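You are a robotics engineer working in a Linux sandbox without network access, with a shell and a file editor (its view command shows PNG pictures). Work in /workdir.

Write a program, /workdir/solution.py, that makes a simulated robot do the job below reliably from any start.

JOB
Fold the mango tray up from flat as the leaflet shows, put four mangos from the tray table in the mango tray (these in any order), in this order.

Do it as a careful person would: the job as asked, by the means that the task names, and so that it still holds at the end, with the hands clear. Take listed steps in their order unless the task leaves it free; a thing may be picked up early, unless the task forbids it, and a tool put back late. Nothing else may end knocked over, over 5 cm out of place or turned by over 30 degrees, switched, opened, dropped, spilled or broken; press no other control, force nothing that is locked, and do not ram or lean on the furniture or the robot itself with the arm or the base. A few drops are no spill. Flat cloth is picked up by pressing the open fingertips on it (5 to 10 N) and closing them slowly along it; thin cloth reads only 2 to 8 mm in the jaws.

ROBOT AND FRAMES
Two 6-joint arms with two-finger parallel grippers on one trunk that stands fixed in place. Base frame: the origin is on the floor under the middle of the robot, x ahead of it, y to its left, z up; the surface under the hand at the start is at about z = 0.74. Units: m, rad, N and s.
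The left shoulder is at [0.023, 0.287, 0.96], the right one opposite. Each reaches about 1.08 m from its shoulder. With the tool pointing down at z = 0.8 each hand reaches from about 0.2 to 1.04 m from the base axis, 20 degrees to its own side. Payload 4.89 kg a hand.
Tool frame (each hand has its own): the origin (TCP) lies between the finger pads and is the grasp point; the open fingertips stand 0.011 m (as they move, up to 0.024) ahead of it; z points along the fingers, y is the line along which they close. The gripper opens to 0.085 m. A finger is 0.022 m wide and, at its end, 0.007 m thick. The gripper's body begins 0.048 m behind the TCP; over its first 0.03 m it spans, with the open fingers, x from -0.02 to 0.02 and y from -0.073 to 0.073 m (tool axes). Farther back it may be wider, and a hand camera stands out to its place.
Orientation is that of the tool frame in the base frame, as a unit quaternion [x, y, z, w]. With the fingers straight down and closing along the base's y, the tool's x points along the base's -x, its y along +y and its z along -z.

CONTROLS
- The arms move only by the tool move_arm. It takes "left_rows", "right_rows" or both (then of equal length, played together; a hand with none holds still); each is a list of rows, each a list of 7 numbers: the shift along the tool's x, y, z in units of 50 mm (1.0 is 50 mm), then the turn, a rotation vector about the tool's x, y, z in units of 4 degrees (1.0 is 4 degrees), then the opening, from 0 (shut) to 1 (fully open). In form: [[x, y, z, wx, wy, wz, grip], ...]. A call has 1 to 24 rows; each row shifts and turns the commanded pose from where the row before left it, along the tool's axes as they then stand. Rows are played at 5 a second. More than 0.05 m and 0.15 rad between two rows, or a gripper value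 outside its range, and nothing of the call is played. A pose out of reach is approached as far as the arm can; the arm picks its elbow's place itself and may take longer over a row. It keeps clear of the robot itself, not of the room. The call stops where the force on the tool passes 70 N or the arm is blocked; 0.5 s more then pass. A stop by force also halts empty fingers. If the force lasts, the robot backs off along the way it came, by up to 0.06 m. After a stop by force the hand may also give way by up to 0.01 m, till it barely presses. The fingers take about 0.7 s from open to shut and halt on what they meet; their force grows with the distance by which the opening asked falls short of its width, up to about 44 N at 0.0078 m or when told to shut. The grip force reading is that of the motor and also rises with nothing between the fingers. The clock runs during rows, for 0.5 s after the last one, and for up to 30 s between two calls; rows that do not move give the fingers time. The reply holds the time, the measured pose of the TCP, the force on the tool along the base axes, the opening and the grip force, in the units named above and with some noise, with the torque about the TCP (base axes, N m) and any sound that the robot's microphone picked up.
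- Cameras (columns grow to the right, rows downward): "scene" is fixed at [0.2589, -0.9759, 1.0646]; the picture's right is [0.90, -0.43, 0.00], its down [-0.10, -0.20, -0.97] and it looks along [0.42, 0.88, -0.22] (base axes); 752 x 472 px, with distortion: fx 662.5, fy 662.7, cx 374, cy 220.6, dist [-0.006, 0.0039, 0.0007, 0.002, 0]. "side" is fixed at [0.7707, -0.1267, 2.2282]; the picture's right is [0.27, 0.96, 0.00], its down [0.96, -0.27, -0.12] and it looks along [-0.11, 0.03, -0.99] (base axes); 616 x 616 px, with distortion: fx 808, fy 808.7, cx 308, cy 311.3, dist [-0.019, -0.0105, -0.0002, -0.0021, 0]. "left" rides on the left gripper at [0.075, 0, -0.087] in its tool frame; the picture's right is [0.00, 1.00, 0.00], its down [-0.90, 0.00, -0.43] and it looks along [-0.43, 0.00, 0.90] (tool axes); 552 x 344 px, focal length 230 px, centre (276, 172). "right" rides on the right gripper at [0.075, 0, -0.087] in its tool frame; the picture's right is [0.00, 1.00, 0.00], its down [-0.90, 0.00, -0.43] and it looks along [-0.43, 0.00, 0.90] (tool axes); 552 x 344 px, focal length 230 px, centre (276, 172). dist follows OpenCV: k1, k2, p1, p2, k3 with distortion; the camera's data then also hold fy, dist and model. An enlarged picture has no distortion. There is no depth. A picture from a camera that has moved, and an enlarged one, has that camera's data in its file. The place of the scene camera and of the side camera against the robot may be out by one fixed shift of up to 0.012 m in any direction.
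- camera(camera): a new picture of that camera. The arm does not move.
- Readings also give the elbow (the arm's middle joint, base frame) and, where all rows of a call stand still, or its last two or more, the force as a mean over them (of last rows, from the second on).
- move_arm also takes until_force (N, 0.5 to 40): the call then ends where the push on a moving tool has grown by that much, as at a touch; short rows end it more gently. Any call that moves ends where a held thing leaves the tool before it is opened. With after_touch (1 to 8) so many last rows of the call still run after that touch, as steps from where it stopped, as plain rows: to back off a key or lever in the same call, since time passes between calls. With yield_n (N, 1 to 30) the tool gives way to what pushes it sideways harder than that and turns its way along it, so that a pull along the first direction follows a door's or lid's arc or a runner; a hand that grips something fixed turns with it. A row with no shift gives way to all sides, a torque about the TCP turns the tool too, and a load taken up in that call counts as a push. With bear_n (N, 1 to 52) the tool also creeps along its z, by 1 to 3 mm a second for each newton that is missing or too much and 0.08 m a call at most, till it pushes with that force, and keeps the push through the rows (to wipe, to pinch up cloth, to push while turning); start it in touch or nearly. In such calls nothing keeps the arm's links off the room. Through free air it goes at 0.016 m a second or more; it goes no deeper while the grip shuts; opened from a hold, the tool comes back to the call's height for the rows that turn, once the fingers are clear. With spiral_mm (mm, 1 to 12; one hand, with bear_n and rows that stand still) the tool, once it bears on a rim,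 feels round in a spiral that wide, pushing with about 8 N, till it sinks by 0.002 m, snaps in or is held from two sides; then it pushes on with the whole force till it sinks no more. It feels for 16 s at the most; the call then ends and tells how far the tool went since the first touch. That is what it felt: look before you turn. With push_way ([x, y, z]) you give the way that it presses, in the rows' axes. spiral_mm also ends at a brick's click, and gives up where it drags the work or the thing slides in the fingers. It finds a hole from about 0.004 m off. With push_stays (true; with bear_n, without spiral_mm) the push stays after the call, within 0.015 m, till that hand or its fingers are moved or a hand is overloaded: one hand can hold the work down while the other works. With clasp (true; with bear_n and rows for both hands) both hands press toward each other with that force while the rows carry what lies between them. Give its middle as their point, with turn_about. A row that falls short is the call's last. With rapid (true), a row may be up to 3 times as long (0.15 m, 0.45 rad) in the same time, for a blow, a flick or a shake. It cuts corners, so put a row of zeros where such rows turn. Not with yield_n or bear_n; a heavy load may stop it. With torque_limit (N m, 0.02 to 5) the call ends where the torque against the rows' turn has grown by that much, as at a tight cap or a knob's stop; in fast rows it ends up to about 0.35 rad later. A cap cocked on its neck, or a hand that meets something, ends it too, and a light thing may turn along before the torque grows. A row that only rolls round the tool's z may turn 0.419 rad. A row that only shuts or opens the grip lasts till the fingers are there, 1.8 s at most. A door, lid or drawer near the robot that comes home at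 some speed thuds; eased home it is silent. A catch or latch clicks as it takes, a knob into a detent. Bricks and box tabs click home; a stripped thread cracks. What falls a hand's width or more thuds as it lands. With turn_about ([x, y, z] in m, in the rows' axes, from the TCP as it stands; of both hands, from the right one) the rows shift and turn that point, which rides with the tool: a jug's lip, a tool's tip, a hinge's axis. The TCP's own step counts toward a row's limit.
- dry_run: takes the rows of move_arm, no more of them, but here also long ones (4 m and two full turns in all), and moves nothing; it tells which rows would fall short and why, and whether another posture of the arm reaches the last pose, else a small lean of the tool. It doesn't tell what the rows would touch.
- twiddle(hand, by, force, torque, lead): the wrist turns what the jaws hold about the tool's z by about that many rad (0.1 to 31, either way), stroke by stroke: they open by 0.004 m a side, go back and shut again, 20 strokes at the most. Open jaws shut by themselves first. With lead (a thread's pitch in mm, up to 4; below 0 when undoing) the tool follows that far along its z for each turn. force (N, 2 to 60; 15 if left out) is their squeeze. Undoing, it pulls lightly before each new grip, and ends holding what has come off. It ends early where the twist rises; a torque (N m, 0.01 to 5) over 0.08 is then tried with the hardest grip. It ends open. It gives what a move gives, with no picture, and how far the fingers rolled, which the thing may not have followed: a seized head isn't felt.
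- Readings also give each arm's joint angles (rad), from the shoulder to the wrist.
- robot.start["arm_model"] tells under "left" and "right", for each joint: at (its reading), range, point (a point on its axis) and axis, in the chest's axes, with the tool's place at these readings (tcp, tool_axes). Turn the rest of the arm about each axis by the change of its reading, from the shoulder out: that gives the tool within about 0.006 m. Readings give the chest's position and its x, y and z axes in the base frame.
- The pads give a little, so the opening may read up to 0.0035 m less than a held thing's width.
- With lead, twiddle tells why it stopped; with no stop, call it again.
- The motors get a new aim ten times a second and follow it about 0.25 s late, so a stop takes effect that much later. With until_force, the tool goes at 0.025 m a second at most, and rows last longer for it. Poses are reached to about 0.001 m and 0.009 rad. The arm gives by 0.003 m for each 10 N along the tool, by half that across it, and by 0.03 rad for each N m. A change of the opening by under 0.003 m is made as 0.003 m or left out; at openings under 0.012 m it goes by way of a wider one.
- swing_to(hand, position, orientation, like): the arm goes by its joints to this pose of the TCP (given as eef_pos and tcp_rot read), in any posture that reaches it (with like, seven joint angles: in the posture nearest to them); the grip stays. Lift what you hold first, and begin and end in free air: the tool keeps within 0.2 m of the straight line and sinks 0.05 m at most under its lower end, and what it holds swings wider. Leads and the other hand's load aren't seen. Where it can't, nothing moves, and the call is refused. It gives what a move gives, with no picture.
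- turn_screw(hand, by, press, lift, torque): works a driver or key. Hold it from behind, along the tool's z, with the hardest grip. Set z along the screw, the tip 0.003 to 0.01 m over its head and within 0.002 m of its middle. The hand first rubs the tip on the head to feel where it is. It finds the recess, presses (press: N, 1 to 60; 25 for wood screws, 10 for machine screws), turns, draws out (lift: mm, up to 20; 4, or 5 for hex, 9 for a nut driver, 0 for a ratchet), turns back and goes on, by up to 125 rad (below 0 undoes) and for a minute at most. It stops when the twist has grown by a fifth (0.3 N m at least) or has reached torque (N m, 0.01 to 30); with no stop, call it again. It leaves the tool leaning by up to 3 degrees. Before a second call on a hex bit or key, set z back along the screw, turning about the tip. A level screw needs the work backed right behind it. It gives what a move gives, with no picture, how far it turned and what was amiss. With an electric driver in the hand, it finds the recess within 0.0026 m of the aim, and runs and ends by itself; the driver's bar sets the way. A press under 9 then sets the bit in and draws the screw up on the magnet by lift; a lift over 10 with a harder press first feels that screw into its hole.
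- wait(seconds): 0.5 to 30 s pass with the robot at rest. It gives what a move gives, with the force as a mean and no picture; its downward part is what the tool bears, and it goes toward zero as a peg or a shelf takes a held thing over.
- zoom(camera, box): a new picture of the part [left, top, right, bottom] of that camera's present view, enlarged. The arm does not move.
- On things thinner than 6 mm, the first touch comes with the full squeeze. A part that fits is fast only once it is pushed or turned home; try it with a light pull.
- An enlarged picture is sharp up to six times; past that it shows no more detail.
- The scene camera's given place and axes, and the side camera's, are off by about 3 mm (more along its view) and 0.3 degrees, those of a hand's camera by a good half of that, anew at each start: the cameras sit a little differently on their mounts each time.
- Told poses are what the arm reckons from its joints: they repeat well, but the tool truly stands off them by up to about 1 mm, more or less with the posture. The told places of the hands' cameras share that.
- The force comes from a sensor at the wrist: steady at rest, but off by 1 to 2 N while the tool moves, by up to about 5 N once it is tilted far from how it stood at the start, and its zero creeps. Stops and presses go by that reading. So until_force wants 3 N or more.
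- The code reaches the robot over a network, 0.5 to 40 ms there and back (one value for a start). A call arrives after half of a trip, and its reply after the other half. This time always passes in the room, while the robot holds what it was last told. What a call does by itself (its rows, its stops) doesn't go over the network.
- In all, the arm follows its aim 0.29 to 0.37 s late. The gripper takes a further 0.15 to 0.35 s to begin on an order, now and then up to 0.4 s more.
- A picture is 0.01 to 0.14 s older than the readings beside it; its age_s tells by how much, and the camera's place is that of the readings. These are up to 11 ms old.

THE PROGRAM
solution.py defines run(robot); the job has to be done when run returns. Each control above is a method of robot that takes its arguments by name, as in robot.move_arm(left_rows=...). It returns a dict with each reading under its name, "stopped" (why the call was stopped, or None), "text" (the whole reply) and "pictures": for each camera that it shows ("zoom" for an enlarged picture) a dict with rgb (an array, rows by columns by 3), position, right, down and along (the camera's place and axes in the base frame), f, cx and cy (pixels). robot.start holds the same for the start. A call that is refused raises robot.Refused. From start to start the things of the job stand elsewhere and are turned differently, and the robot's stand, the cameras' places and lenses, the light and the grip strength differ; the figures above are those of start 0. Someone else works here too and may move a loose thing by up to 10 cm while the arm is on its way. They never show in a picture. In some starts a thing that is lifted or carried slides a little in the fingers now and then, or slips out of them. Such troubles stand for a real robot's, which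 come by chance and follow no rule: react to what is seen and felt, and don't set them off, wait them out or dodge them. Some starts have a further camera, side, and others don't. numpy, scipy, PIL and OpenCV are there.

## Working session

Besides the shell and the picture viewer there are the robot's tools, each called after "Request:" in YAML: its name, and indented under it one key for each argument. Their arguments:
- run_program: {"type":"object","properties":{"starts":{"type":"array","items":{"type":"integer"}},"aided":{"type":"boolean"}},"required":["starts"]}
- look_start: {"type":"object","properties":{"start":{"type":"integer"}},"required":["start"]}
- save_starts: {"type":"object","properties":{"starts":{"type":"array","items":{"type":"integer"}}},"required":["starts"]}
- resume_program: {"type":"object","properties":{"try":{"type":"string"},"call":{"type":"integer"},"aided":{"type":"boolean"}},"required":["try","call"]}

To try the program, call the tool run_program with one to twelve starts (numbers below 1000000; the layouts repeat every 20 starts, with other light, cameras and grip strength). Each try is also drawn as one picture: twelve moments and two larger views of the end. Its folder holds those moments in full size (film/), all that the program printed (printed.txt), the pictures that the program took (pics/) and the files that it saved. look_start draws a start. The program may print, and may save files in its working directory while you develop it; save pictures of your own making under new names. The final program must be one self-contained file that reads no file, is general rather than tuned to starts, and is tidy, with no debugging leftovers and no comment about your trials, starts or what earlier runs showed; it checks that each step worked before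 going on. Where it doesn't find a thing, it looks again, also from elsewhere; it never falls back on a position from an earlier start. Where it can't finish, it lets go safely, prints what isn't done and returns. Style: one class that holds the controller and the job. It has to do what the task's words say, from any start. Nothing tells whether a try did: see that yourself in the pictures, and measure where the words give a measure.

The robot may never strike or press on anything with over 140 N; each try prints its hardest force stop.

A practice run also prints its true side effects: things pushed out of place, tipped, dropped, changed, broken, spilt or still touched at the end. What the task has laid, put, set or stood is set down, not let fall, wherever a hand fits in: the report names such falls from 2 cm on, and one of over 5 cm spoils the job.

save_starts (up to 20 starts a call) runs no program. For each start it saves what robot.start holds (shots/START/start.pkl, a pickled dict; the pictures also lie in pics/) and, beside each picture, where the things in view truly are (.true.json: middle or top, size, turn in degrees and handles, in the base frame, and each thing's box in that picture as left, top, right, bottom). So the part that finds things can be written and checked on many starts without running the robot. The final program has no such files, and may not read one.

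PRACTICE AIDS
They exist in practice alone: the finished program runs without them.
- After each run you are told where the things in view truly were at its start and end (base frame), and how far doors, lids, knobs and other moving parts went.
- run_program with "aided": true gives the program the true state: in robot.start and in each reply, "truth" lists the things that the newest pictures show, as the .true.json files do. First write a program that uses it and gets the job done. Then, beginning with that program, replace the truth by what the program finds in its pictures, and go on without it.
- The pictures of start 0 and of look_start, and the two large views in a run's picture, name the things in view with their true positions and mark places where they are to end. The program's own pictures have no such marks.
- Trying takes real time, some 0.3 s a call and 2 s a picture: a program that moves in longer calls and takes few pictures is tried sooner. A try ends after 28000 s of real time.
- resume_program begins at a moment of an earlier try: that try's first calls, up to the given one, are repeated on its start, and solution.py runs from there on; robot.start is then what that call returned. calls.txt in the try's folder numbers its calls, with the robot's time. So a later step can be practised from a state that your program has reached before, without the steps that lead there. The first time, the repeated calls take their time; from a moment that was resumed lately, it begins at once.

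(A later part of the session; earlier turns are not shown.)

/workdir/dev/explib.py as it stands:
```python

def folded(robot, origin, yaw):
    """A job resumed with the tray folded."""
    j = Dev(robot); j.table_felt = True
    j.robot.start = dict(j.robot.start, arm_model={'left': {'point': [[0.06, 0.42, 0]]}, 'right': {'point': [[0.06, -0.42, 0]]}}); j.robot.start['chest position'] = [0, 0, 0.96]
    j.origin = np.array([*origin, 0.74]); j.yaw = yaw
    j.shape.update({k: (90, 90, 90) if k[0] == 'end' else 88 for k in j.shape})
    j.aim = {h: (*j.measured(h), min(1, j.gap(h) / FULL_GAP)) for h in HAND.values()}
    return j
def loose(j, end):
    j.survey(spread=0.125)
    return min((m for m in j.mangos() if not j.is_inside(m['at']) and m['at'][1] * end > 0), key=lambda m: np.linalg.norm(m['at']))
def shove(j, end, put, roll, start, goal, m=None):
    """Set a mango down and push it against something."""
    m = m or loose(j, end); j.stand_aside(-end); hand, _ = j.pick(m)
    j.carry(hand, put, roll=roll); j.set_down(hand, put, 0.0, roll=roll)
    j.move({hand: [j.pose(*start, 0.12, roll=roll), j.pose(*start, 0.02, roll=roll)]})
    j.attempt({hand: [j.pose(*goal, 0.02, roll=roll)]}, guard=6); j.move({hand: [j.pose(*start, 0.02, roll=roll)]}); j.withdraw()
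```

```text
truly, parts that move: mango tray right back ear turns from 90 (shut) to 0 (open) degrees: 0 at the start, -70.4 to 90.3 on the way, 89.6 at the end; mango tray right wall top turns from 90 (shut) to 0 (open) degrees: 0 at the start, -0.3 to 90.6 on the way, 88.4 at the end; mango tray right outer wall turns from 90 (shut) to 0 (open) degrees: 0 at the start, 0 to 90.4 on the way, 89.6 at the end; mango tray right inner wall turns from 90 (shut) to 0 (open) degrees: 0 at the start, 0 to 124 on the way, 91 at the end; mango tray left back ear turns from 90 (shut) to 0 (open) degrees: 0.1 at the start, -70.4 to 90 on the way, 89.6 at the end; mango tray left wall top turns from 90 (shut) to 0 (open) degrees: 0 at the start, -0.3 to 90.1 on the way, 89.1 at the end; mango tray left outer wall turns from 90 (shut) to 0 (open) degrees: 0 at the start, -0.5 to 90.4 on the way, 89.6 at the end; mango tray left inner wall turns from 90 (shut) to 0 (open) degrees: 0 at the start, 0 to 138.6 on the way, 90.3 at the end
The tray is folded and holds four mangos.

start 690010: the program ran to its end; ended at 437 s after 281 calls; force stops 0; side effects: none; picture: runs/061_start690010/film.png
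truly, at the start (base frame, m): mango tray middle [0.569, -0.137, 0.741], turned 100.0 degrees; mango middle [0.61, -0.489, 0.765], turned -31.0 degrees; mango tray inside top [0.565, -0.138, 0.743], turned 100.0 degrees; mango middle [0.754, 0.157, 0.765], turned 22.0 degrees; mango middle [0.438, -0.476, 0.765], turned 1.0 degrees; mango middle [0.437, 0.297, 0.765], turned -17.0 degrees; mango tray right inner wall middle [0.526, 0.118, 0.741], turned to 0.0 degrees (shut 90.0, open 0.0); mango tray right wall top middle [0.532, 0.081, 0.741], turned to 0.0 degrees (shut 90.0, open 0.0); mango tray left inner wall middle [0.612, -0.392, 0.741], turned to 0.0 degrees (shut 90.0, open 0.0); mango tray right outer wall middle [0.538, 0.043, 0.741], turned to 0.0 degrees (shut 90.0, open 0.0); mango tray left wall top middle [0.606, -0.355, 0.741], turned to 0.0 degrees (shut 90.0, open 0.0); mango tray right front ear middle [0.647, 0.059, 0.741], turned to 0.0 degrees (shut 90.0, open 0.0); mango tray left outer wall middle [0.599, -0.317, 0.741], turned to 0.0 degrees (shut 90.0, open 0.0); mango tray right back ear middle [0.431, 0.022, 0.741], turned to 0.0 degrees (shut 90.0, open 0.0); mango tray left front ear middle [0.707, -0.296, 0.741], turned to 0.0 degrees (shut 90.0, open 0.0); mango tray left back ear middle [0.491, -0.333, 0.741], turned to 0.0 degrees (shut 90.0, open 0.0)
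truly, at the end (base frame, m): mango tray middle [0.573, -0.134, 0.741], turned 100.0 degrees; mango middle [0.578, -0.186, 0.769], turned 10.0 degrees; mango tray inside top [0.569, -0.135, 0.743], turned 100.0 degrees; mango middle [0.552, -0.027, 0.769], turned 11.0 degrees; mango middle [0.581, -0.246, 0.768], turned 11.0 degrees; mango middle [0.567, -0.109, 0.768], turned 12.0 degrees; mango tray right wall top middle [0.547, 0.009, 0.811], turned to 89.9 degrees (shut 90.0, open 0.0); mango tray left wall top middle [0.599, -0.277, 0.811], turned to 88.4 degrees (shut 90.0, open 0.0); mango tray right inner wall middle [0.548, 0.005, 0.776], turned to 89.5 degrees (shut 90.0, open 0.0); mango tray right outer wall middle [0.546, 0.012, 0.776], turned to 89.6 degrees (shut 90.0, open 0.0); mango tray left back ear middle [0.558, -0.285, 0.775], turned to 89.6 degrees (shut 90.0, open 0.0); mango tray right back ear middle [0.506, 0.001, 0.775], turned to 89.6 degrees (shut 90.0, open 0.0); mango tray left inner wall middle [0.599, -0.273, 0.777], turned to 91.0 degrees (shut 90.0, open 0.0); mango tray right front ear middle [0.588, 0.016, 0.775], turned to 89.6 degrees (shut 90.0, open 0.0); mango tray left outer wall middle [0.6, -0.28, 0.776], turned to 89.6 degrees (shut 90.0, open 0.0); mango tray left front ear middle [0.641, -0.269, 0.775], turned to 89.6 degrees (shut 90.0, open 0.0)
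truly, parts that move: mango tray right inner wall turns from 90 (shut) to 0 (open) degrees: 0 at the start, 0 to 125.2 on the way, 89.5 at the end; mango tray right wall top turns from 90 (shut) to 0 (open) degrees: 0 at the start, -0.4 to 92.1 on the way, 89.9 at the end; mango tray left inner wall turns from 90 (shut) to 0 (open) degrees: 0 at the start, 0 to 138.1 on the way, 91 at the end; mango tray right outer wall turns from 90 (shut) to 0 (open) degrees: 0 at the start, 0 to 90.5 on the way, 89.6 at the end; mango tray left wall top turns from 90 (shut) to 0 (open) degrees: 0 at the start, -0.4 to 89.4 on the way, 88.4 at the end; mango tray right front ear turns from 90 (shut) to 0 (open) degrees: 0 at the start, -78.8 to 90.2 on the way, 89.6 at the end; mango tray left outer wall turns from 90 (shut) to 0 (open) degrees: 0 at the start, -0.3 to 90.4 on the way, 89.6 at the end; mango tray right back ear turns from 90 (shut) to 0 (open) degrees: 0 at the start, -75.8 to 90.2 on the way, 89.6 at the end
The tray is folded and holds four mangos.

start 73451: the program ran to its end; ended at 440 s after 270 calls; force stops 0; side effects: none; picture: runs/061_start73451/film.png
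truly, at the start (base frame, m): mango tray middle [0.55, -0.036, 0.741], turned -104.0 degrees; mango middle [0.773, 0.346, 0.765], turned 32.0 degrees; mango tray inside top [0.554, -0.037, 0.743], turned -104.0 degrees; mango middle [0.712, -0.309, 0.765], turned -21.0 degrees; mango middle [0.523, 0.292, 0.765], turned -5.0 degrees; mango middle [0.525, -0.403, 0.765], turned -24.0 degrees; mango tray right back ear middle [0.614, -0.237, 0.741], turned to 0.0 degrees (shut 90.0, open 0.0); mango tray left inner wall middle [0.611, 0.215, 0.741], turned to 0.0 degrees (shut 90.0, open 0.0); mango tray left wall top middle [0.602, 0.178, 0.741], turned to 0.0 degrees (shut 90.0, open 0.0); mango tray left outer wall middle [0.593, 0.142, 0.741], turned to 0.0 degrees (shut 90.0, open 0.0); mango tray left front ear middle [0.486, 0.165, 0.741], turned to 0.0 degrees (shut 90.0, open 0.0); mango tray right inner wall middle [0.489, -0.287, 0.741], turned to 0.0 degrees (shut 90.0, open 0.0); mango tray right wall top middle [0.498, -0.251, 0.741], turned to 0.0 degrees (shut 90.0, open 0.0); mango tray right outer wall middle [0.507, -0.214, 0.741], turned to 0.0 degrees (shut 90.0, open 0.0); mango tray left back ear middle [0.699, 0.113, 0.741], turned to 0.0 degrees (shut 90.0, open 0.0); mango tray back wall middle [0.658, -0.062, 0.741], turned to 0.0 degrees (shut 90.0, open 0.0)
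truly, at the end (base frame, m): mango tray middle [0.556, -0.037, 0.741], turned -103.0 degrees; mango middle [0.576, 0.058, 0.769], turned -12.0 degrees; mango tray inside top [0.56, -0.038, 0.743], turned -103.0 degrees; mango middle [0.541, -0.085, 0.769], turned -12.0 degrees; mango middle [0.533, -0.146, 0.769], turned -9.0 degrees; mango middle [0.556, -0.012, 0.768], turned -15.0 degrees; mango tray right wall top middle [0.523, -0.179, 0.811], turned to 89.2 degrees (shut 90.0, open 0.0); mango tray left wall top middle [0.589, 0.104, 0.811], turned to 87.5 degrees (shut 90.0, open 0.0); mango tray right inner wall middle [0.524, -0.175, 0.777], turned to 90.3 degrees (shut 90.0, open 0.0); mango tray right outer wall middle [0.523, -0.182, 0.776], turned to 89.6 degrees (shut 90.0, open 0.0); mango tray left front ear middle [0.548, 0.114, 0.775], turned to 89.6 degrees (shut 90.0, open 0.0); mango tray right front ear middle [0.482, -0.169, 0.775], turned to 89.6 degrees (shut 90.0, open 0.0); mango tray right back ear middle [0.564, -0.188, 0.775], turned to 89.6 degrees (shut 90.0, open 0.0); mango tray left inner wall middle [0.588, 0.101, 0.777], turned to 91.9 degrees (shut 90.0, open 0.0); mango tray left outer wall middle [0.589, 0.108, 0.776], turned to 89.6 degrees (shut 90.0, open 0.0); mango tray left back ear middle [0.629, 0.095, 0.775], turned to 89.6 degrees (shut 90.0, open 0.0)
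truly, parts that move: mango tray right back ear turns from 90 (shut) to 0 (open) degrees: 0 at the start, -78.8 to 90.1 on the way, 89.6 at the end; mango tray left inner wall turns from 90 (shut) to 0 (open) degrees: 0 at the start, 0 to 125.8 on the way, 91.9 at the end; mango tray left wall top turns from 90 (shut) to 0 (open) degrees: 0 at the start, -0.4 to 89 on the way, 87.5 at the end; mango tray left outer wall turns from 90 (shut) to 0 (open) degrees: 0 at the start, 0 to 90.4 on the way, 89.6 at the end; mango tray left front ear turns from 90 (shut) to 0 (open) degrees: 0 at the start, -75.4 to 90 on the way, 89.6 at the end; mango tray right inner wall turns from 90 (shut) to 0 (open) degrees: 0 at the start, 0 to 138.5 on the way, 90.3 at the end; mango tray right wall top turns from 90 (shut) to 0 (open) degrees: 0 at the start, -0.3 to 91.7 on the way, 89.2 at the end; mango tray right outer wall turns from 90 (shut) to 0 (open) degrees: 0 at the start, -0.5 to 90.4 on the way, 89.6 at the end
The tray is folded and holds four mangos.

start 888893: the program ran to its end; ended at 417 s after 258 calls; force stops 0; side effects: none; picture: runs/061_start888893/film.png
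truly, at the start (base frame, m): mango tray middle [0.572, -0.054, 0.741], turned -116.0 degrees; mango middle [0.54, -0.45, 0.765], turned 22.0 degrees; mango tray inside top [0.576, -0.056, 0.743], turned -116.0 degrees; mango middle [0.548, 0.259, 0.765], turned -4.0 degrees; mango middle [0.724, -0.425, 0.765], turned -5.0 degrees; mango middle [0.748, 0.352, 0.765], turned 3.0 degrees; mango tray left inner wall middle [0.686, 0.178, 0.741], turned to 0.0 degrees (shut 90.0, open 0.0); mango tray left wall top middle [0.669, 0.145, 0.741], turned to 0.0 degrees (shut 90.0, open 0.0); mango tray left outer wall middle [0.653, 0.11, 0.741], turned to 0.0 degrees (shut 90.0, open 0.0); mango tray left back ear middle [0.75, 0.06, 0.741], turned to 0.0 degrees (shut 90.0, open 0.0); mango tray left front ear middle [0.553, 0.156, 0.741], turned to 0.0 degrees (shut 90.0, open 0.0); mango tray right back ear middle [0.592, -0.264, 0.741], turned to 0.0 degrees (shut 90.0, open 0.0); leaflet middle [0.911, -0.034, 0.873], turned -75.0 degrees; mango tray right inner wall middle [0.459, -0.286, 0.741], turned to 0.0 degrees (shut 90.0, open 0.0); mango tray right wall top middle [0.476, -0.253, 0.741], turned to 0.0 degrees (shut 90.0, open 0.0); mango tray right outer wall middle [0.492, -0.218, 0.741], turned to 0.0 degrees (shut 90.0, open 0.0)
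truly, at the end (base frame, m): mango tray middle [0.575, -0.052, 0.741], turned -116.0 degrees; mango middle [0.619, 0.047, 0.769], turned -23.0 degrees; mango tray inside top [0.579, -0.054, 0.743], turned -116.0 degrees; mango middle [0.525, -0.15, 0.769], turned -25.0 degrees; mango middle [0.553, -0.097, 0.769], turned -28.0 degrees; mango middle [0.586, -0.02, 0.768], turned -27.0 degrees; mango tray right wall top middle [0.512, -0.183, 0.81], turned to 90.5 degrees (shut 90.0, open 0.0); mango tray left wall top middle [0.639, 0.078, 0.811], turned to 87.2 degrees (shut 90.0, open 0.0); mango tray right inner wall middle [0.513, -0.179, 0.776], turned to 88.9 degrees (shut 90.0, open 0.0); mango tray right outer wall middle [0.51, -0.186, 0.776], turned to 89.6 degrees (shut 90.0, open 0.0); mango tray right back ear middle [0.549, -0.201, 0.775], turned to 89.6 degrees (shut 90.0, open 0.0); mango tray right front ear middle [0.474, -0.164, 0.775], turned to 89.6 degrees (shut 90.0, open 0.0); mango tray left front ear middle [0.601, 0.097, 0.775], turned to 89.6 degrees (shut 90.0, open 0.0); mango tray left inner wall middle [0.637, 0.075, 0.777], turned to 92.2 degrees (shut 90.0, open 0.0); mango tray front wall middle [0.506, -0.018, 0.776], turned to 89.3 degrees (shut 90.0, open 0.0); mango tray left outer wall middle [0.64, 0.081, 0.776], turned to 89.6 degrees (shut 90.0, open 0.0)
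truly, parts that move: mango tray left inner wall turns from 90 (shut) to 0 (open) degrees: 0 at the start, 0 to 125.1 on the way, 92.2 at the end; mango tray left wall top turns from 90 (shut) to 0 (open) degrees: 0 at the start, -0.3 to 89.1 on the way, 87.2 at the end; mango tray left outer wall turns from 90 (shut) to 0 (open) degrees: 0 at the start, 0 to 90.4 on the way, 89.6 at the end; mango tray left back ear turns from 90 (shut) to 0 (open) degrees: 0 at the start, -78.8 to 90 on the way, 89.6 at the end; mango tray left front ear turns from 90 (shut) to 0 (open) degrees: 0 at the start, -75.8 to 90 on the way, 89.6 at the end; mango tray right back ear turns from 90 (shut) to 0 (open) degrees: 0 at the start, -78.8 to 90.1 on the way, 89.6 at the end; mango tray right inner wall turns from 90 (shut) to 0 (open) degrees: 0 at the start, 0 to 138.5 on the way, 88.9 at the end; mango tray right wall top turns from 90 (shut) to 0 (open) degrees: 0 at the start, -0.3 to 92 on the way, 90.5 at the end
The tray is folded and holds four mangos.

start 91235: the program ran to its end; ended at 482 s after 292 calls; force stops 0; side effects: none; picture: runs/061_start91235/film.png
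truly, at the start (base frame, m): mango tray middle [0.518, -0.058, 0.741], turned -68.0 degrees; mango middle [0.533, 0.365, 0.765], turned -23.0 degrees; mango tray inside top [0.521, -0.057, 0.743], turned -68.0 degrees; mango middle [0.68, -0.389, 0.765], turned -12.0 degrees; mango middle [0.461, 0.251, 0.765], turned -3.0 degrees; mango middle [0.482, -0.468, 0.765], turned -4.0 degrees; mango tray left back ear middle [0.553, 0.15, 0.741], turned to -0.0 degrees (shut 90.0, open 0.0); mango tray right front ear middle [0.482, -0.266, 0.742], turned to 0.0 degrees (shut 90.0, open 0.0); mango tray left outer wall middle [0.45, 0.112, 0.742], turned to 0.0 degrees (shut 90.0, open 0.0); mango tray right outer wall middle [0.585, -0.228, 0.742], turned to 0.0 degrees (shut 90.0, open 0.0); mango tray right wall top middle [0.599, -0.263, 0.742], turned to -0.0 degrees (shut 90.0, open 0.0); mango tray left wall top middle [0.436, 0.147, 0.742], turned to 0.0 degrees (shut 90.0, open 0.0); mango tray right inner wall middle [0.613, -0.298, 0.742], turned to -0.0 degrees (shut 90.0, open 0.0); mango tray left inner wall middle [0.422, 0.182, 0.742], turned to 0.0 degrees (shut 90.0, open 0.0); mango tray back wall middle [0.621, -0.017, 0.741], turned to -0.0 degrees (shut 90.0, open 0.0); mango tray right back ear middle [0.686, -0.184, 0.742], turned to 0.0 degrees (shut 90.0, open 0.0)
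truly, at the end (base frame, m): mango tray middle [0.521, -0.057, 0.741], turned -67.0 degrees; mango middle [0.477, 0.043, 0.768], turned 26.0 degrees; mango tray inside top [0.524, -0.056, 0.743], turned -67.0 degrees; mango middle [0.559, -0.162, 0.768], turned 23.0 degrees; mango middle [0.535, -0.107, 0.769], turned 21.0 degrees; mango middle [0.507, -0.031, 0.768], turned 21.0 degrees; mango tray left wall top middle [0.465, 0.077, 0.811], turned to 89.8 degrees (shut 90.0, open 0.0); mango tray right wall top middle [0.576, -0.192, 0.81], turned to 91.2 degrees (shut 90.0, open 0.0); mango tray left inner wall middle [0.466, 0.073, 0.776], turned to 89.6 degrees (shut 90.0, open 0.0); mango tray left outer wall middle [0.464, 0.08, 0.776], turned to 89.6 degrees (shut 90.0, open 0.0); mango tray left back ear middle [0.504, 0.093, 0.775], turned to 89.6 degrees (shut 90.0, open 0.0); mango tray left front ear middle [0.426, 0.061, 0.775], turned to 89.6 degrees (shut 90.0, open 0.0); mango tray right front ear middle [0.537, -0.208, 0.775], turned to 89.6 degrees (shut 90.0, open 0.0); mango tray right inner wall middle [0.575, -0.188, 0.776], turned to 88.2 degrees (shut 90.0, open 0.0); mango tray right outer wall middle [0.577, -0.195, 0.776], turned to 89.6 degrees (shut 90.0, open 0.0); mango tray front wall middle [0.449, -0.087, 0.776], turned to 89.3 degrees (shut 90.0, open 0.0)
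truly, parts that move: mango tray left back ear turns from 90 (shut) to 0 (open) degrees: -0 at the start, -78.7 to 90 on the way, 89.6 at the end; mango tray right front ear turns from 90 (shut) to 0 (open) degrees: 0 at the start, -75.7 to 90.1 on the way, 89.6 at the end; mango tray left outer wall turns from 90 (shut) to 0 (open) degrees: 0 at the start, 0 to 90.4 on the way, 89.6 at the end; mango tray right outer wall turns from 90 (shut) to 0 (open) degrees: 0 at the start, -0.5 to 90.4 on the way, 89.6 at the end; mango tray right wall top turns from 90 (shut) to 0 (open) degrees: -0 at the start, -0.4 to 92.3 on the way, 91.2 at the end; mango tray left wall top turns from 90 (shut) to 0 (open) degrees: 0 at the start, -0.4 to 91.2 on the way, 89.8 at the end; mango tray right inner wall turns from 90 (shut) to 0 (open) degrees: -0 at the start, -0 to 138.7 on the way, 88.2 at the end; mango tray left inner wall turns from 90 (shut) to 0 (open) degrees: 0 at the start, 0 to 125 on the way, 89.6 at the end
The tray is folded and holds four mangos.

start 123458: the program ran to its end; ended at 479 s after 310 calls; force stops 1, the hardest at 70 N; side effects: none; picture: runs/061_start123458/film.png
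truly, at the start (base frame, m): mango tray middle [0.691, -0.127, 0.741], turned -95.0 degrees; mango middle [0.776, -0.417, 0.765], turned -10.0 degrees; mango tray inside top [0.695, -0.128, 0.743], turned -95.0 degrees; mango middle [0.792, 0.226, 0.765], turned -31.0 degrees; mango middle [0.589, 0.376, 0.765], turned -39.0 degrees; mango middle [0.566, -0.382, 0.765], turned 27.0 degrees; mango tray left inner wall middle [0.714, 0.13, 0.741], turned to 0.0 degrees (shut 90.0, open 0.0); mango tray left wall top middle [0.71, 0.093, 0.741], turned to 0.0 degrees (shut 90.0, open 0.0); mango tray left front ear middle [0.598, 0.061, 0.741], turned to 0.0 degrees (shut 90.0, open 0.0); mango tray left outer wall middle [0.707, 0.055, 0.741], turned to 0.0 degrees (shut 90.0, open 0.0); mango tray right inner wall middle [0.668, -0.385, 0.741], turned to 0.0 degrees (shut 90.0, open 0.0); mango tray right front ear middle [0.566, -0.297, 0.741], turned to 0.0 degrees (shut 90.0, open 0.0); mango tray right wall top middle [0.671, -0.347, 0.741], turned to 0.0 degrees (shut 90.0, open 0.0); mango tray left back ear middle [0.816, 0.042, 0.741], turned to 0.0 degrees (shut 90.0, open 0.0); mango tray right outer wall middle [0.675, -0.31, 0.741], turned to 0.0 degrees (shut 90.0, open 0.0); mango tray front wall middle [0.58, -0.118, 0.741], turned to 0.0 degrees (shut 90.0, open 0.0)
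truly, at the end (base frame, m): mango tray middle [0.702, -0.119, 0.741], turned -95.0 degrees; mango middle [0.693, -0.168, 0.769], turned -6.0 degrees; mango tray inside top [0.706, -0.119, 0.743], turned -95.0 degrees; mango middle [0.691, -0.228, 0.769], turned -6.0 degrees; mango middle [0.709, -0.011, 0.769], turned -3.0 degrees; mango middle [0.705, -0.091, 0.768], turned -4.0 degrees; mango tray right wall top middle [0.69, -0.263, 0.81], turned to 91.1 degrees (shut 90.0, open 0.0); mango tray left wall top middle [0.715, 0.026, 0.811], turned to 87.7 degrees (shut 90.0, open 0.0); mango tray left front ear middle [0.673, 0.029, 0.775], turned to 89.6 degrees (shut 90.0, open 0.0); mango tray right inner wall middle [0.69, -0.26, 0.776], turned to 88.3 degrees (shut 90.0, open 0.0); mango tray right front ear middle [0.648, -0.26, 0.775], turned to 89.6 degrees (shut 90.0, open 0.0); mango tray right outer wall middle [0.689, -0.267, 0.776], turned to 89.6 degrees (shut 90.0, open 0.0); mango tray left inner wall middle [0.715, 0.022, 0.777], turned to 91.7 degrees (shut 90.0, open 0.0); mango tray left outer wall middle [0.716, 0.029, 0.776], turned to 89.6 degrees (shut 90.0, open 0.0); mango tray right back ear middle [0.731, -0.267, 0.775], turned to 89.6 degrees (shut 90.0, open 0.0); mango tray left back ear middle [0.757, 0.022, 0.775], turned to 89.6 degrees (shut 90.0, open 0.0)
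truly, parts that move: mango tray left inner wall turns from 90 (shut) to 0 (open) degrees: 0 at the start, -0.1 to 123.1 on the way, 91.7 at the end; mango tray left wall top turns from 90 (shut) to 0 (open) degrees: 0 at the start, -0.3 to 89.7 on the way, 87.7 at the end; mango tray left front ear turns from 90 (shut) to 0 (open) degrees: 0 at the start, -73.2 to 90.7 on the way, 89.6 at the end; mango tray left outer wall turns from 90 (shut) to 0 (open) degrees: 0 at the start, 0 to 90.4 on the way, 89.6 at the end; mango tray right inner wall turns from 90 (shut) to 0 (open) degrees: 0 at the start, 0 to 139.4 on the way, 88.3 at the end; mango tray right front ear turns from 90 (shut) to 0 (open) degrees: 0 at the start, -73.2 to 90.1 on the way, 89.6 at the end; mango tray right wall top turns from 90 (shut) to 0 (open) degrees: 0 at the start, -0.4 to 92.3 on the way, 91.1 at the end; mango tray left back ear turns from 90 (shut) to 0 (open) degrees: 0 at the start, -77.9 to 90.7 on the way, 89.6 at the end
Folding the front wall: stopped in row 3 (left hand): the force on the tool passed its limit at 70 N (the readings are from after the stop); the commanded pose is now the measured one.
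The tray is folded and holds four mangos.

start 246809: the program ran to its end; ended at 446 s after 279 calls; force stops 0; side effects: none; picture: runs/061_start246809/film.png
truly, at the start (base frame, m): mango tray middle [0.613, 0.007, 0.741], turned -65.0 degrees; mango middle [0.607, -0.433, 0.765], turned 3.0 degrees; mango tray inside top [0.616, 0.009, 0.743], turned -65.0 degrees; mango middle [0.701, 0.311, 0.765], turned -17.0 degrees; mango middle [0.831, -0.351, 0.765], turned -30.0 degrees; mango middle [0.545, 0.372, 0.765], turned -5.0 degrees; mango tray right inner wall middle [0.724, -0.226, 0.741], turned to 0.0 degrees (shut 90.0, open 0.0); mango tray right front ear middle [0.591, -0.202, 0.741], turned to 0.0 degrees (shut 90.0, open 0.0); mango tray right wall top middle [0.708, -0.192, 0.741], turned to 0.0 degrees (shut 90.0, open 0.0); mango tray left wall top middle [0.518, 0.207, 0.741], turned to 0.0 degrees (shut 90.0, open 0.0); mango tray left inner wall middle [0.501, 0.24, 0.741], turned to 0.0 degrees (shut 90.0, open 0.0); mango tray left outer wall middle [0.534, 0.172, 0.741], turned to 0.0 degrees (shut 90.0, open 0.0); mango tray right outer wall middle [0.691, -0.158, 0.741], turned to 0.0 degrees (shut 90.0, open 0.0); mango tray left back ear middle [0.634, 0.217, 0.741], turned to 0.0 degrees (shut 90.0, open 0.0); mango tray left front ear middle [0.436, 0.122, 0.741], turned to 0.0 degrees (shut 90.0, open 0.0); mango tray right back ear middle [0.789, -0.108, 0.741], turned to 0.0 degrees (shut 90.0, open 0.0)
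truly, at the end (base frame, m): mango tray middle [0.614, 0.011, 0.741], turned -63.0 degrees; mango middle [0.564, 0.107, 0.769], turned 28.0 degrees; mango tray inside top [0.618, 0.013, 0.743], turned -63.0 degrees; mango middle [0.661, -0.089, 0.769], turned 28.0 degrees; mango middle [0.59, 0.052, 0.769], turned 30.0 degrees; mango middle [0.624, -0.02, 0.768], turned 29.0 degrees; mango tray left wall top middle [0.548, 0.14, 0.81], turned to 92.6 degrees (shut 90.0, open 0.0); mango tray right wall top middle [0.681, -0.118, 0.81], turned to 90.5 degrees (shut 90.0, open 0.0); mango tray left inner wall middle [0.55, 0.137, 0.776], turned to 86.8 degrees (shut 90.0, open 0.0); mango tray left outer wall middle [0.547, 0.143, 0.776], turned to 89.6 degrees (shut 90.0, open 0.0); mango tray left back ear middle [0.586, 0.159, 0.775], turned to 89.6 degrees (shut 90.0, open 0.0); mango tray right front ear middle [0.643, -0.137, 0.775], turned to 89.6 degrees (shut 90.0, open 0.0); mango tray left front ear middle [0.511, 0.121, 0.775], turned to 89.6 degrees (shut 90.0, open 0.0); mango tray front wall middle [0.546, -0.024, 0.776], turned to 89.3 degrees (shut 90.0, open 0.0); mango tray right inner wall middle [0.679, -0.115, 0.776], turned to 88.9 degrees (shut 90.0, open 0.0); mango tray right outer wall middle [0.682, -0.121, 0.776], turned to 89.6 degrees (shut 90.0, open 0.0)
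truly, parts that move: mango tray right inner wall turns from 90 (shut) to 0 (open) degrees: 0 at the start, 0 to 139 on the way, 88.9 at the end; mango tray right front ear turns from 90 (shut) to 0 (open) degrees: 0 at the start, -76.3 to 90 on the way, 89.6 at the end; mango tray right wall top turns from 90 (shut) to 0 (open) degrees: 0 at the start, -0.4 to 92.8 on the way, 90.5 at the end; mango tray left wall top turns from 90 (shut) to 0 (open) degrees: 0 at the start, -0.3 to 94.5 on the way, 92.6 at the end; mango tray left inner wall turns from 90 (shut) to 0 (open) degrees: 0 at the start, 0 to 124.5 on the way, 86.8 at the end; mango tray left outer wall turns from 90 (shut) to 0 (open) degrees: 0 at the start, 0 to 90.4 on the way, 89.6 at the end; mango tray right outer wall turns from 90 (shut) to 0 (open) degrees: 0 at the start, -0.6 to 90.4 on the way, 89.6 at the end; mango tray left back ear turns from 90 (shut) to 0 (open) degrees: 0 at the start, -78.8 to 90.2 on the way, 89.6 at the end
The tray is folded and holds four mangos.

start 555559: the program ran to its end; ended at 460 s after 304 calls; force stops 1, the hardest at 70 N; side effects: none; picture: runs/061_start555559/film.png
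truly, at the start (base frame, m): mango tray middle [0.712, 0.093, 0.741], turned -113.0 degrees; mango middle [0.793, -0.2, 0.765], turned -3.0 degrees; mango tray inside top [0.716, 0.092, 0.743], turned -113.0 degrees; mango middle [0.773, 0.478, 0.765], turned 32.0 degrees; mango middle [0.63, -0.304, 0.765], turned 16.0 degrees; mango middle [0.592, 0.393, 0.765], turned -3.0 degrees; mango tray right inner wall middle [0.612, -0.145, 0.741], turned to 0.0 degrees (shut 90.0, open 0.0); mango tray right wall top middle [0.627, -0.11, 0.741], turned to 0.0 degrees (shut 90.0, open 0.0); mango tray right outer wall middle [0.641, -0.076, 0.741], turned to 0.0 degrees (shut 90.0, open 0.0); mango tray right back ear middle [0.744, -0.115, 0.741], turned to 0.0 degrees (shut 90.0, open 0.0); mango tray right front ear middle [0.541, -0.03, 0.741], turned to 0.0 degrees (shut 90.0, open 0.0); mango tray left front ear middle [0.68, 0.302, 0.741], turned to 0.0 degrees (shut 90.0, open 0.0); mango tray left inner wall middle [0.812, 0.331, 0.741], turned to 0.0 degrees (shut 90.0, open 0.0); mango tray left wall top middle [0.797, 0.297, 0.741], turned to 0.0 degrees (shut 90.0, open 0.0); mango tray left outer wall middle [0.783, 0.262, 0.741], turned to 0.0 degrees (shut 90.0, open 0.0); mango tray back wall middle [0.815, 0.05, 0.741], turned to 0.0 degrees (shut 90.0, open 0.0)
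truly, at the end (base frame, m): mango tray middle [0.72, 0.096, 0.741], turned -112.0 degrees; mango middle [0.676, -0.006, 0.769], turned -20.0 degrees; mango tray inside top [0.723, 0.094, 0.743], turned -112.0 degrees; mango middle [0.758, 0.198, 0.769], turned -18.0 degrees; mango middle [0.735, 0.144, 0.768], turned -20.0 degrees; mango middle [0.702, 0.07, 0.768], turned -21.0 degrees; mango tray right wall top middle [0.665, -0.039, 0.811], turned to 87.9 degrees (shut 90.0, open 0.0); mango tray left wall top middle [0.775, 0.23, 0.81], turned to 92.3 degrees (shut 90.0, open 0.0); mango tray right inner wall middle [0.666, -0.035, 0.777], turned to 91.5 degrees (shut 90.0, open 0.0); mango tray right outer wall middle [0.663, -0.042, 0.776], turned to 89.6 degrees (shut 90.0, open 0.0); mango tray right back ear middle [0.703, -0.055, 0.775], turned to 89.6 degrees (shut 90.0, open 0.0); mango tray right front ear middle [0.626, -0.023, 0.775], turned to 89.6 degrees (shut 90.0, open 0.0); mango tray left front ear middle [0.736, 0.246, 0.775], turned to 89.6 degrees (shut 90.0, open 0.0); mango tray left inner wall middle [0.774, 0.226, 0.776], turned to 87.1 degrees (shut 90.0, open 0.0); mango tray left outer wall middle [0.776, 0.233, 0.776], turned to 89.6 degrees (shut 90.0, open 0.0); mango tray front wall middle [0.649, 0.125, 0.776], turned to 89.3 degrees (shut 90.0, open 0.0)
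truly, parts that move: mango tray right inner wall turns from 90 (shut) to 0 (open) degrees: 0 at the start, 0 to 136 on the way, 91.5 at the end; mango tray right wall top turns from 90 (shut) to 0 (open) degrees: 0 at the start, -0.4 to 90.5 on the way, 87.9 at the end; mango tray right outer wall turns from 90 (shut) to 0 (open) degrees: 0 at the start, -0.1 to 90.4 on the way, 89.6 at the end; mango tray right back ear turns from 90 (shut) to 0 (open) degrees: 0 at the start, -77.8 to 90 on the way, 89.6 at the end; mango tray right front ear turns from 90 (shut) to 0 (open) degrees: 0 at the start, -74.9 to 90 on the way, 89.6 at the end; mango tray left front ear turns from 90 (shut) to 0 (open) degrees: 0 at the start, -74.9 to 90.3 on the way, 89.6 at the end; mango tray left inner wall turns from 90 (shut) to 0 (open) degrees: 0 at the start, 0 to 121.8 on the way, 87.1 at the end; mango tray left wall top turns from 90 (shut) to 0 (open) degrees: 0 at the start, -0.4 to 93.8 on the way, 92.3 at the end
Folding the back wall: stopped in row 3 (right hand): the force on the tool passed its limit at 70 N (the readings are from after the stop); the commanded pose is now the measured one.
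The tray is folded and holds four mangos.

start 640003: the program ran to its end; ended at 412 s after 256 calls; force stops 0; side effects: none; picture: runs/061_start640003/film.png
truly, at the start (base frame, m): mango tray middle [0.68, 0.048, 0.741], turned -95.0 degrees; mango middle [0.898, 0.335, 0.765], turned 13.0 degrees; mango tray inside top [0.684, 0.048, 0.743], turned -95.0 degrees; mango middle [0.624, 0.394, 0.765], turned -23.0 degrees; mango middle [0.923, -0.288, 0.765], turned -28.0 degrees; mango middle [0.602, -0.387, 0.765], turned 20.0 degrees; mango tray left front ear middle [0.587, 0.238, 0.741], turned to 0.0 degrees (shut 90.0, open 0.0); mango tray left inner wall middle [0.704, 0.306, 0.741], turned to 0.0 degrees (shut 90.0, open 0.0); mango tray left wall top middle [0.7, 0.268, 0.741], turned to 0.0 degrees (shut 90.0, open 0.0); mango tray left outer wall middle [0.697, 0.231, 0.741], turned to 0.0 degrees (shut 90.0, open 0.0); mango tray right inner wall middle [0.656, -0.209, 0.741], turned to 0.0 degrees (shut 90.0, open 0.0); mango tray right wall top middle [0.66, -0.171, 0.741], turned to 0.0 degrees (shut 90.0, open 0.0); mango tray right outer wall middle [0.663, -0.134, 0.741], turned to 0.0 degrees (shut 90.0, open 0.0); mango tray right back ear middle [0.773, -0.141, 0.741], turned to 0.0 degrees (shut 90.0, open 0.0); mango tray right front ear middle [0.554, -0.121, 0.741], turned to 0.0 degrees (shut 90.0, open 0.0); mango tray left back ear middle [0.806, 0.217, 0.741], turned to 0.0 degrees (shut 90.0, open 0.0)
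truly, at the end (base frame, m): mango tray middle [0.684, 0.05, 0.741], turned -94.0 degrees; mango middle [0.688, 0.157, 0.768], turned 2.0 degrees; mango tray inside top [0.688, 0.049, 0.743], turned -94.0 degrees; mango middle [0.676, -0.06, 0.769], turned -3.0 degrees; mango middle [0.686, 0.1, 0.768], turned -3.0 degrees; mango middle [0.674, 0.016, 0.768], turned -3.0 degrees; mango tray right wall top middle [0.673, -0.095, 0.811], turned to 87.0 degrees (shut 90.0, open 0.0); mango tray left wall top middle [0.695, 0.194, 0.811], turned to 89.5 degrees (shut 90.0, open 0.0); mango tray right inner wall middle [0.674, -0.091, 0.777], turned to 92.4 degrees (shut 90.0, open 0.0); mango tray right front ear middle [0.632, -0.092, 0.775], turned to 89.6 degrees (shut 90.0, open 0.0); mango tray right outer wall middle [0.673, -0.099, 0.776], turned to 89.6 degrees (shut 90.0, open 0.0); mango tray left front ear middle [0.654, 0.197, 0.775], turned to 89.6 degrees (shut 90.0, open 0.0); mango tray left inner wall middle [0.695, 0.191, 0.777], turned to 89.9 degrees (shut 90.0, open 0.0); mango tray left outer wall middle [0.696, 0.198, 0.776], turned to 89.6 degrees (shut 90.0, open 0.0); mango tray right back ear middle [0.715, -0.098, 0.775], turned to 89.6 degrees (shut 90.0, open 0.0); mango tray left back ear middle [0.737, 0.191, 0.775], turned to 89.6 degrees (shut 90.0, open 0.0)
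truly, parts that move: mango tray left front ear turns from 90 (shut) to 0 (open) degrees: 0 at the start, -75.1 to 90.1 on the way, 89.6 at the end; mango tray left inner wall turns from 90 (shut) to 0 (open) degrees: 0 at the start, 0 to 124.2 on the way, 89.9 at the end; mango tray left wall top turns from 90 (shut) to 0 (open) degrees: 0 at the start, -0.3 to 91 on the way, 89.5 at the end; mango tray left outer wall turns from 90 (shut) to 0 (open) degrees: 0 at the start, 0 to 90.5 on the way, 89.6 at the end; mango tray right inner wall turns from 90 (shut) to 0 (open) degrees: 0 at the start, 0 to 138.5 on the way, 92.4 at the end; mango tray right wall top turns from 90 (shut) to 0 (open) degrees: 0 at the start, -0.3 to 88.5 on the way, 87 at the end; mango tray right outer wall turns from 90 (shut) to 0 (open) degrees: 0 at the start, 0 to 90.5 on the way, 89.6 at the end; mango tray right back ear turns from 90 (shut) to 0 (open) degrees: 0 at the start, -77.6 to 90 on the way, 89.6 at the end
The tray is folded and holds four mangos.

start 35797: the program ran to its end; ended at 405 s after 261 calls; force stops 0; side effects: none; picture: runs/061_start35797/film.png
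truly, at the start (base frame, m): mango tray middle [0.738, -0.074, 0.741], turned 81.0 degrees; mango middle [0.646, -0.464, 0.765], turned 42.0 degrees; mango tray inside top [0.734, -0.074, 0.743], turned 81.0 degrees; mango middle [0.652, 0.293, 0.765], turned 0.0 degrees; mango middle [0.922, 0.196, 0.765], turned 31.0 degrees; mango middle [0.836, -0.448, 0.765], turned -12.0 degrees; mango tray right back ear middle [0.657, 0.12, 0.741], turned to 0.0 degrees (shut 90.0, open 0.0); mango tray left inner wall middle [0.698, -0.33, 0.741], turned to 0.0 degrees (shut 90.0, open 0.0); mango tray left wall top middle [0.704, -0.293, 0.741], turned to 0.0 degrees (shut 90.0, open 0.0); mango tray back wall middle [0.628, -0.057, 0.741], turned to 0.0 degrees (shut 90.0, open 0.0); mango tray left outer wall middle [0.71, -0.255, 0.741], turned to 0.0 degrees (shut 90.0, open 0.0); mango tray left back ear middle [0.602, -0.235, 0.741], turned to 0.0 degrees (shut 90.0, open 0.0); mango tray right outer wall middle [0.766, 0.106, 0.741], turned to 0.0 degrees (shut 90.0, open 0.0); mango tray right wall top middle [0.772, 0.144, 0.741], turned to 0.0 degrees (shut 90.0, open 0.0); mango tray left front ear middle [0.819, -0.269, 0.741], turned to 0.0 degrees (shut 90.0, open 0.0); mango tray right inner wall middle [0.778, 0.181, 0.741], turned to 0.0 degrees (shut 90.0, open 0.0)
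truly, at the end (base frame, m): mango tray middle [0.744, -0.077, 0.741], turned 81.0 degrees; mango middle [0.757, 0.03, 0.769], turned -3.0 degrees; mango tray inside top [0.74, -0.076, 0.743], turned 81.0 degrees; mango middle [0.724, -0.186, 0.769], turned -8.0 degrees; mango middle [0.753, -0.027, 0.769], turned -12.0 degrees; mango middle [0.732, -0.106, 0.768], turned -8.0 degrees; mango tray left wall top middle [0.72, -0.22, 0.811], turned to 88.8 degrees (shut 90.0, open 0.0); mango tray right wall top middle [0.767, 0.066, 0.811], turned to 87.1 degrees (shut 90.0, open 0.0); mango tray left inner wall middle [0.721, -0.217, 0.777], turned to 90.6 degrees (shut 90.0, open 0.0); mango tray left outer wall middle [0.72, -0.224, 0.776], turned to 89.6 degrees (shut 90.0, open 0.0); mango tray left back ear middle [0.679, -0.214, 0.775], turned to 89.6 degrees (shut 90.0, open 0.0); mango tray right back ear middle [0.726, 0.073, 0.775], turned to 89.6 degrees (shut 90.0, open 0.0); mango tray right inner wall middle [0.767, 0.062, 0.777], turned to 92.3 degrees (shut 90.0, open 0.0); mango tray left front ear middle [0.762, -0.227, 0.775], turned to 89.6 degrees (shut 90.0, open 0.0); mango tray right outer wall middle [0.768, 0.069, 0.776], turned to 89.6 degrees (shut 90.0, open 0.0); mango tray right front ear middle [0.809, 0.059, 0.775], turned to 89.6 degrees (shut 90.0, open 0.0)
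truly, parts that move: mango tray right back ear turns from 90 (shut) to 0 (open) degrees: 0 at the start, -78.8 to 90 on the way, 89.6 at the end; mango tray left inner wall turns from 90 (shut) to 0 (open) degrees: 0 at the start, 0 to 138.6 on the way, 90.6 at the end; mango tray left wall top turns from 90 (shut) to 0 (open) degrees: 0 at the start, -0.3 to 90.3 on the way, 88.8 at the end; mango tray back wall turns from 90 (shut) to 0 (open) degrees: 0 at the start, 0 to 161.9 on the way, 89.3 at the end; mango tray left outer wall turns from 90 (shut) to 0 (open) degrees: 0 at the start, -0.3 to 90.4 on the way, 89.6 at the end; mango tray left back ear turns from 90 (shut) to 0 (open) degrees: 0 at the start, -78.8 to 90.1 on the way, 89.6 at the end; mango tray right outer wall turns from 90 (shut) to 0 (open) degrees: 0 at the start, 0 to 90.4 on the way, 89.6 at the end; mango tray right wall top turns from 90 (shut) to 0 (open) degrees: 0 at the start, -0.2 to 88.7 on the way, 87.1 at the end
The tray is folded and holds four mangos.
```

```bash
cd /workdir; sed -n 1,75p runs/061_start123458/calls.txt | tr '\n' ';'; echo; echo; sed -n 1,45p runs/061_start555559/calls.txt | tr '\n' ';'; echo; cat dev/wrap.py; cat dev/exp.sh
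```

```text
1 2.5 s move_arm;2 2.5 s camera;3 2.5 s camera;4 4.3 s move_arm;5 4.3 s camera;6 5.9 s move_arm;7 8.4 s move_arm;8 10.0 s move_arm;9 12.2 s move_arm;10 13.7 s move_arm;11 15.1 s move_arm;12 15.9 s move_arm;13 19.6 s move_arm;14 21.3 s move_arm;15 22.9 s move_arm;16 24.9 s move_arm;17 24.9 s camera;18 24.9 s camera;19 26.9 s move_arm;20 26.9 s camera;21 28.5 s move_arm;22 31.0 s move_arm;23 32.6 s move_arm;24 34.9 s move_arm;25 36.3 s move_arm;26 37.5 s move_arm;27 38.3 s move_arm;28 42.1 s move_arm;29 43.5 s move_arm;30 45.1 s move_arm;31 47.1 s move_arm;32 47.1 s camera;33 47.1 s camera;34 49.8 s move_arm;35 49.8 s camera;36 49.9 s camera;37 53.4 s move_arm;38 56.2 s move_arm;39 60.5 s move_arm;40 61.9 s move_arm;41 62.9 s move_arm;42 63.7 s move_arm;43 64.5 s move_arm;44 65.9 s move_arm;45 66.8 s move_arm;46 67.6 s move_arm;47 68.4 s move_arm;48 74.0 s move_arm;49 75.5 s move_arm;50 79.5 s move_arm;51 80.3 s move_arm;52 82.5 s move_arm;53 83.7 s move_arm;54 85.2 s move_arm;55 88.0 s move_arm;56 88.0 s camera;57 88.0 s camera;58 90.8 s move_arm;59 90.8 s camera;60 90.8 s camera;61 95.4 s move_arm;62 97.7 s move_arm;63 98.7 s move_arm;64 99.5 s move_arm;65 100.3 s move_arm;66 101.7 s move_arm;67 102.7 s move_arm;68 103.5 s move_arm;69 104.4 s move_arm;70 105.2 s move_arm;71 106.2 s move_arm;72 107.8 s move_arm;73 109.2 s move_arm;74 111.6 s move_arm;75 111.6 s camera;

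1 2.5 s move_arm;2 2.5 s camera;3 2.6 s camera;4 4.5 s move_arm;5 4.5 s camera;6 6.1 s move_arm;7 8.6 s move_arm;8 10.2 s move_arm;9 12.3 s move_arm;10 13.7 s move_arm;11 14.7 s move_arm;12 15.5 s move_arm;13 19.3 s move_arm;14 20.9 s move_arm;15 22.5 s move_arm;16 24.5 s move_arm;17 24.5 s camera;18 24.5 s camera;19 27.2 s move_arm;20 27.2 s camera;21 27.3 s camera;22 30.8 s move_arm;23 33.6 s move_arm;24 37.8 s move_arm;25 39.2 s move_arm;26 40.2 s move_arm;27 41.0 s move_arm;28 41.8 s move_arm;29 43.1 s move_arm;30 43.9 s move_arm;31 44.7 s move_arm;32 45.5 s move_arm;33 46.3 s move_arm;34 47.4 s move_arm;35 48.8 s move_arm;36 50.2 s move_arm;37 52.6 s move_arm;38 52.6 s camera;39 52.6 s camera;40 55.9 s move_arm;41 55.9 s camera;42 55.9 s camera;43 60.4 s move_arm;44 61.8 s move_arm;45 62.8 s move_arm;


# ---------------- dev-only logging wrapper
import time as _time
np.set_printoptions(precision=1, suppress=True, linewidth=220)
_LOG = []
SNAP = True
def log(*a):
    with open('log.txt', 'a') as f: print(*a, file=f)
class Proxy:
    def __init__(s, r): s.r = r; s.start = r.start; s.Refused = r.Refused; s.n = 0; s.job = None; s.truth = r.start.get('truth'); s.t = 0
    def __getattr__(s, name):
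        fn = getattr(s.r, name)
        def call(**kw):
            s.n += 1
            try: rep = fn(**kw)
            except s.Refused as e:
                log(f'  #{s.n} {name} REFUSED {e}'); raise
            s.t = rep.get('t', s.t)
            if rep.get('truth') and rep.get('pictures'): s.truth = rep['truth']
            j = s.job
            if 'left_eef_pos' in rep and name != 'camera' and name != 'zoom':
                keep = j.readings; j.readings = rep
                moved = [h for h in HAND.values() if f'{h}_rows' in kw]
                n = len(kw[moved[0] + '_rows']) if moved else 0
                log(f'  #{s.n} t{s.t:.0f} {name[:5]} n{n}', *[f"{h[0].upper() if h in moved else h[0]}{np.round(j.tips(h)*1000).astype(int)} F{np.round(j.force(h)).astype(int)} g{j.gap(h)*1000:.1f}/{rep[h+'_gripper_force']:.0f}" for h in HAND.values()],
                    ('STOP ' + rep['stopped'][:90]) if rep['stopped'] else '', *[l for l in rep['text'].splitlines() if l.startswith('heard') or 'short' in l])
                j.readings = keep
            return rep
        return call
class Dev(MangoTrayJob):
    def __init__(s, robot):
        p = Proxy(robot); p.job = s
        if 'left_eef_pos' not in robot.start: p.start = robot.wait(seconds=0.5)
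        super().__init__(p)
    def state(s):
        t = s.robot.truth
        if not t: return ''
        out = []
        for x in t:
            if x['name'] == 'mango tray': out.append(f"tray{np.round(s.in_tray(np.array(x['centre']))*1000).astype(int)} yaw{(x['yaw']-s.yaw)%180-90:.1f} tilt{x['tilt']}")
            elif x['name'] == 'mango': out.append(f"m{np.round(s.in_tray(np.array(x['centre']))*1000).astype(int)}@{(x['yaw']-s.yaw+90)%180-90:.0f}")
            elif 'now' in x: out.append(f"{''.join(w[0] for w in x['name'][11:].split())}={x['now']:.0f}")
        return ' '.join(sorted(out))
    def snap(s):
        if SNAP: s.robot.camera(camera='scene')
    def look(s, *h):
        super().look(*h); log(f'  look #{s.robot.n}', h)
    def fit_tray(s):
        ok = super().fit_tray()
        log(f'  fit {ok} misfit {s.misfit([s.faces(v, s.shape) for v in s.views]):.3f} origin {np.round(s.origin*1000,1)} yaw {s.yaw:.1f}'); return ok
    def survey(s, *a, **k):
        r = super().survey(*a, **k)
        log(f'SURVEY #{s.robot.n} t{s.robot.t:.0f} stage {r} walls {s.shape["wall",1]},{s.shape["wall",-1]} o{np.round(s.origin[:2]*1000)}/{s.yaw:.1f}', s.state()); log('   mangos', *[f"{np.round(m['at']*1000).astype(int)}@{m['heading']:.0f} s{m['seen']:.2f} c{1000*s.clearance(m['at'],m['heading']):.0f}" for m in s.mangos()]); return r
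    def confirm_tray(s):
        super().confirm_tray(); log('  confirm', s.state())
def _traced(name):
    base = getattr(MangoTrayJob, name)
    def f(s, *a, **k):
        log(f'{name} #{s.robot.n} t{s.robot.t:.0f}', *[np.round(x,3) if isinstance(x,np.ndarray) else x for x in a if not callable(x) and not isinstance(x, (list, dict))])
        try: return base(s, *a, **k)
        except RuntimeError as e:
            if not getattr(e, 'seen', 0): e.seen = 1; log(f'!! {name}: {e}'); s.snap(); log('   ', s.state())
            raise
    setattr(Dev, name, f)
for _n in ('raise_wall fold_ears square_walls fold_end lift_edge lower_fork lock_end hold_floor pick carry set_down put_back withdraw pack_one make_room part_mangos surround release').split():
    if hasattr(MangoTrayJob, _n): _traced(_n)
def run(robot):
    t0 = _time.time(); j = Dev(robot)
    try: j.run()
    finally: log('END', j.robot.n, j.robot.t, f'real {_time.time()-t0:.0f}'); print(f't={j.robot.t:.0f} real {_time.time()-t0:.0f}')
#!/bin/bash
cat /workdir/dev/job.py /workdir/dev/wrap.py /workdir/dev/explib.py - > /workdir/solution.py
```

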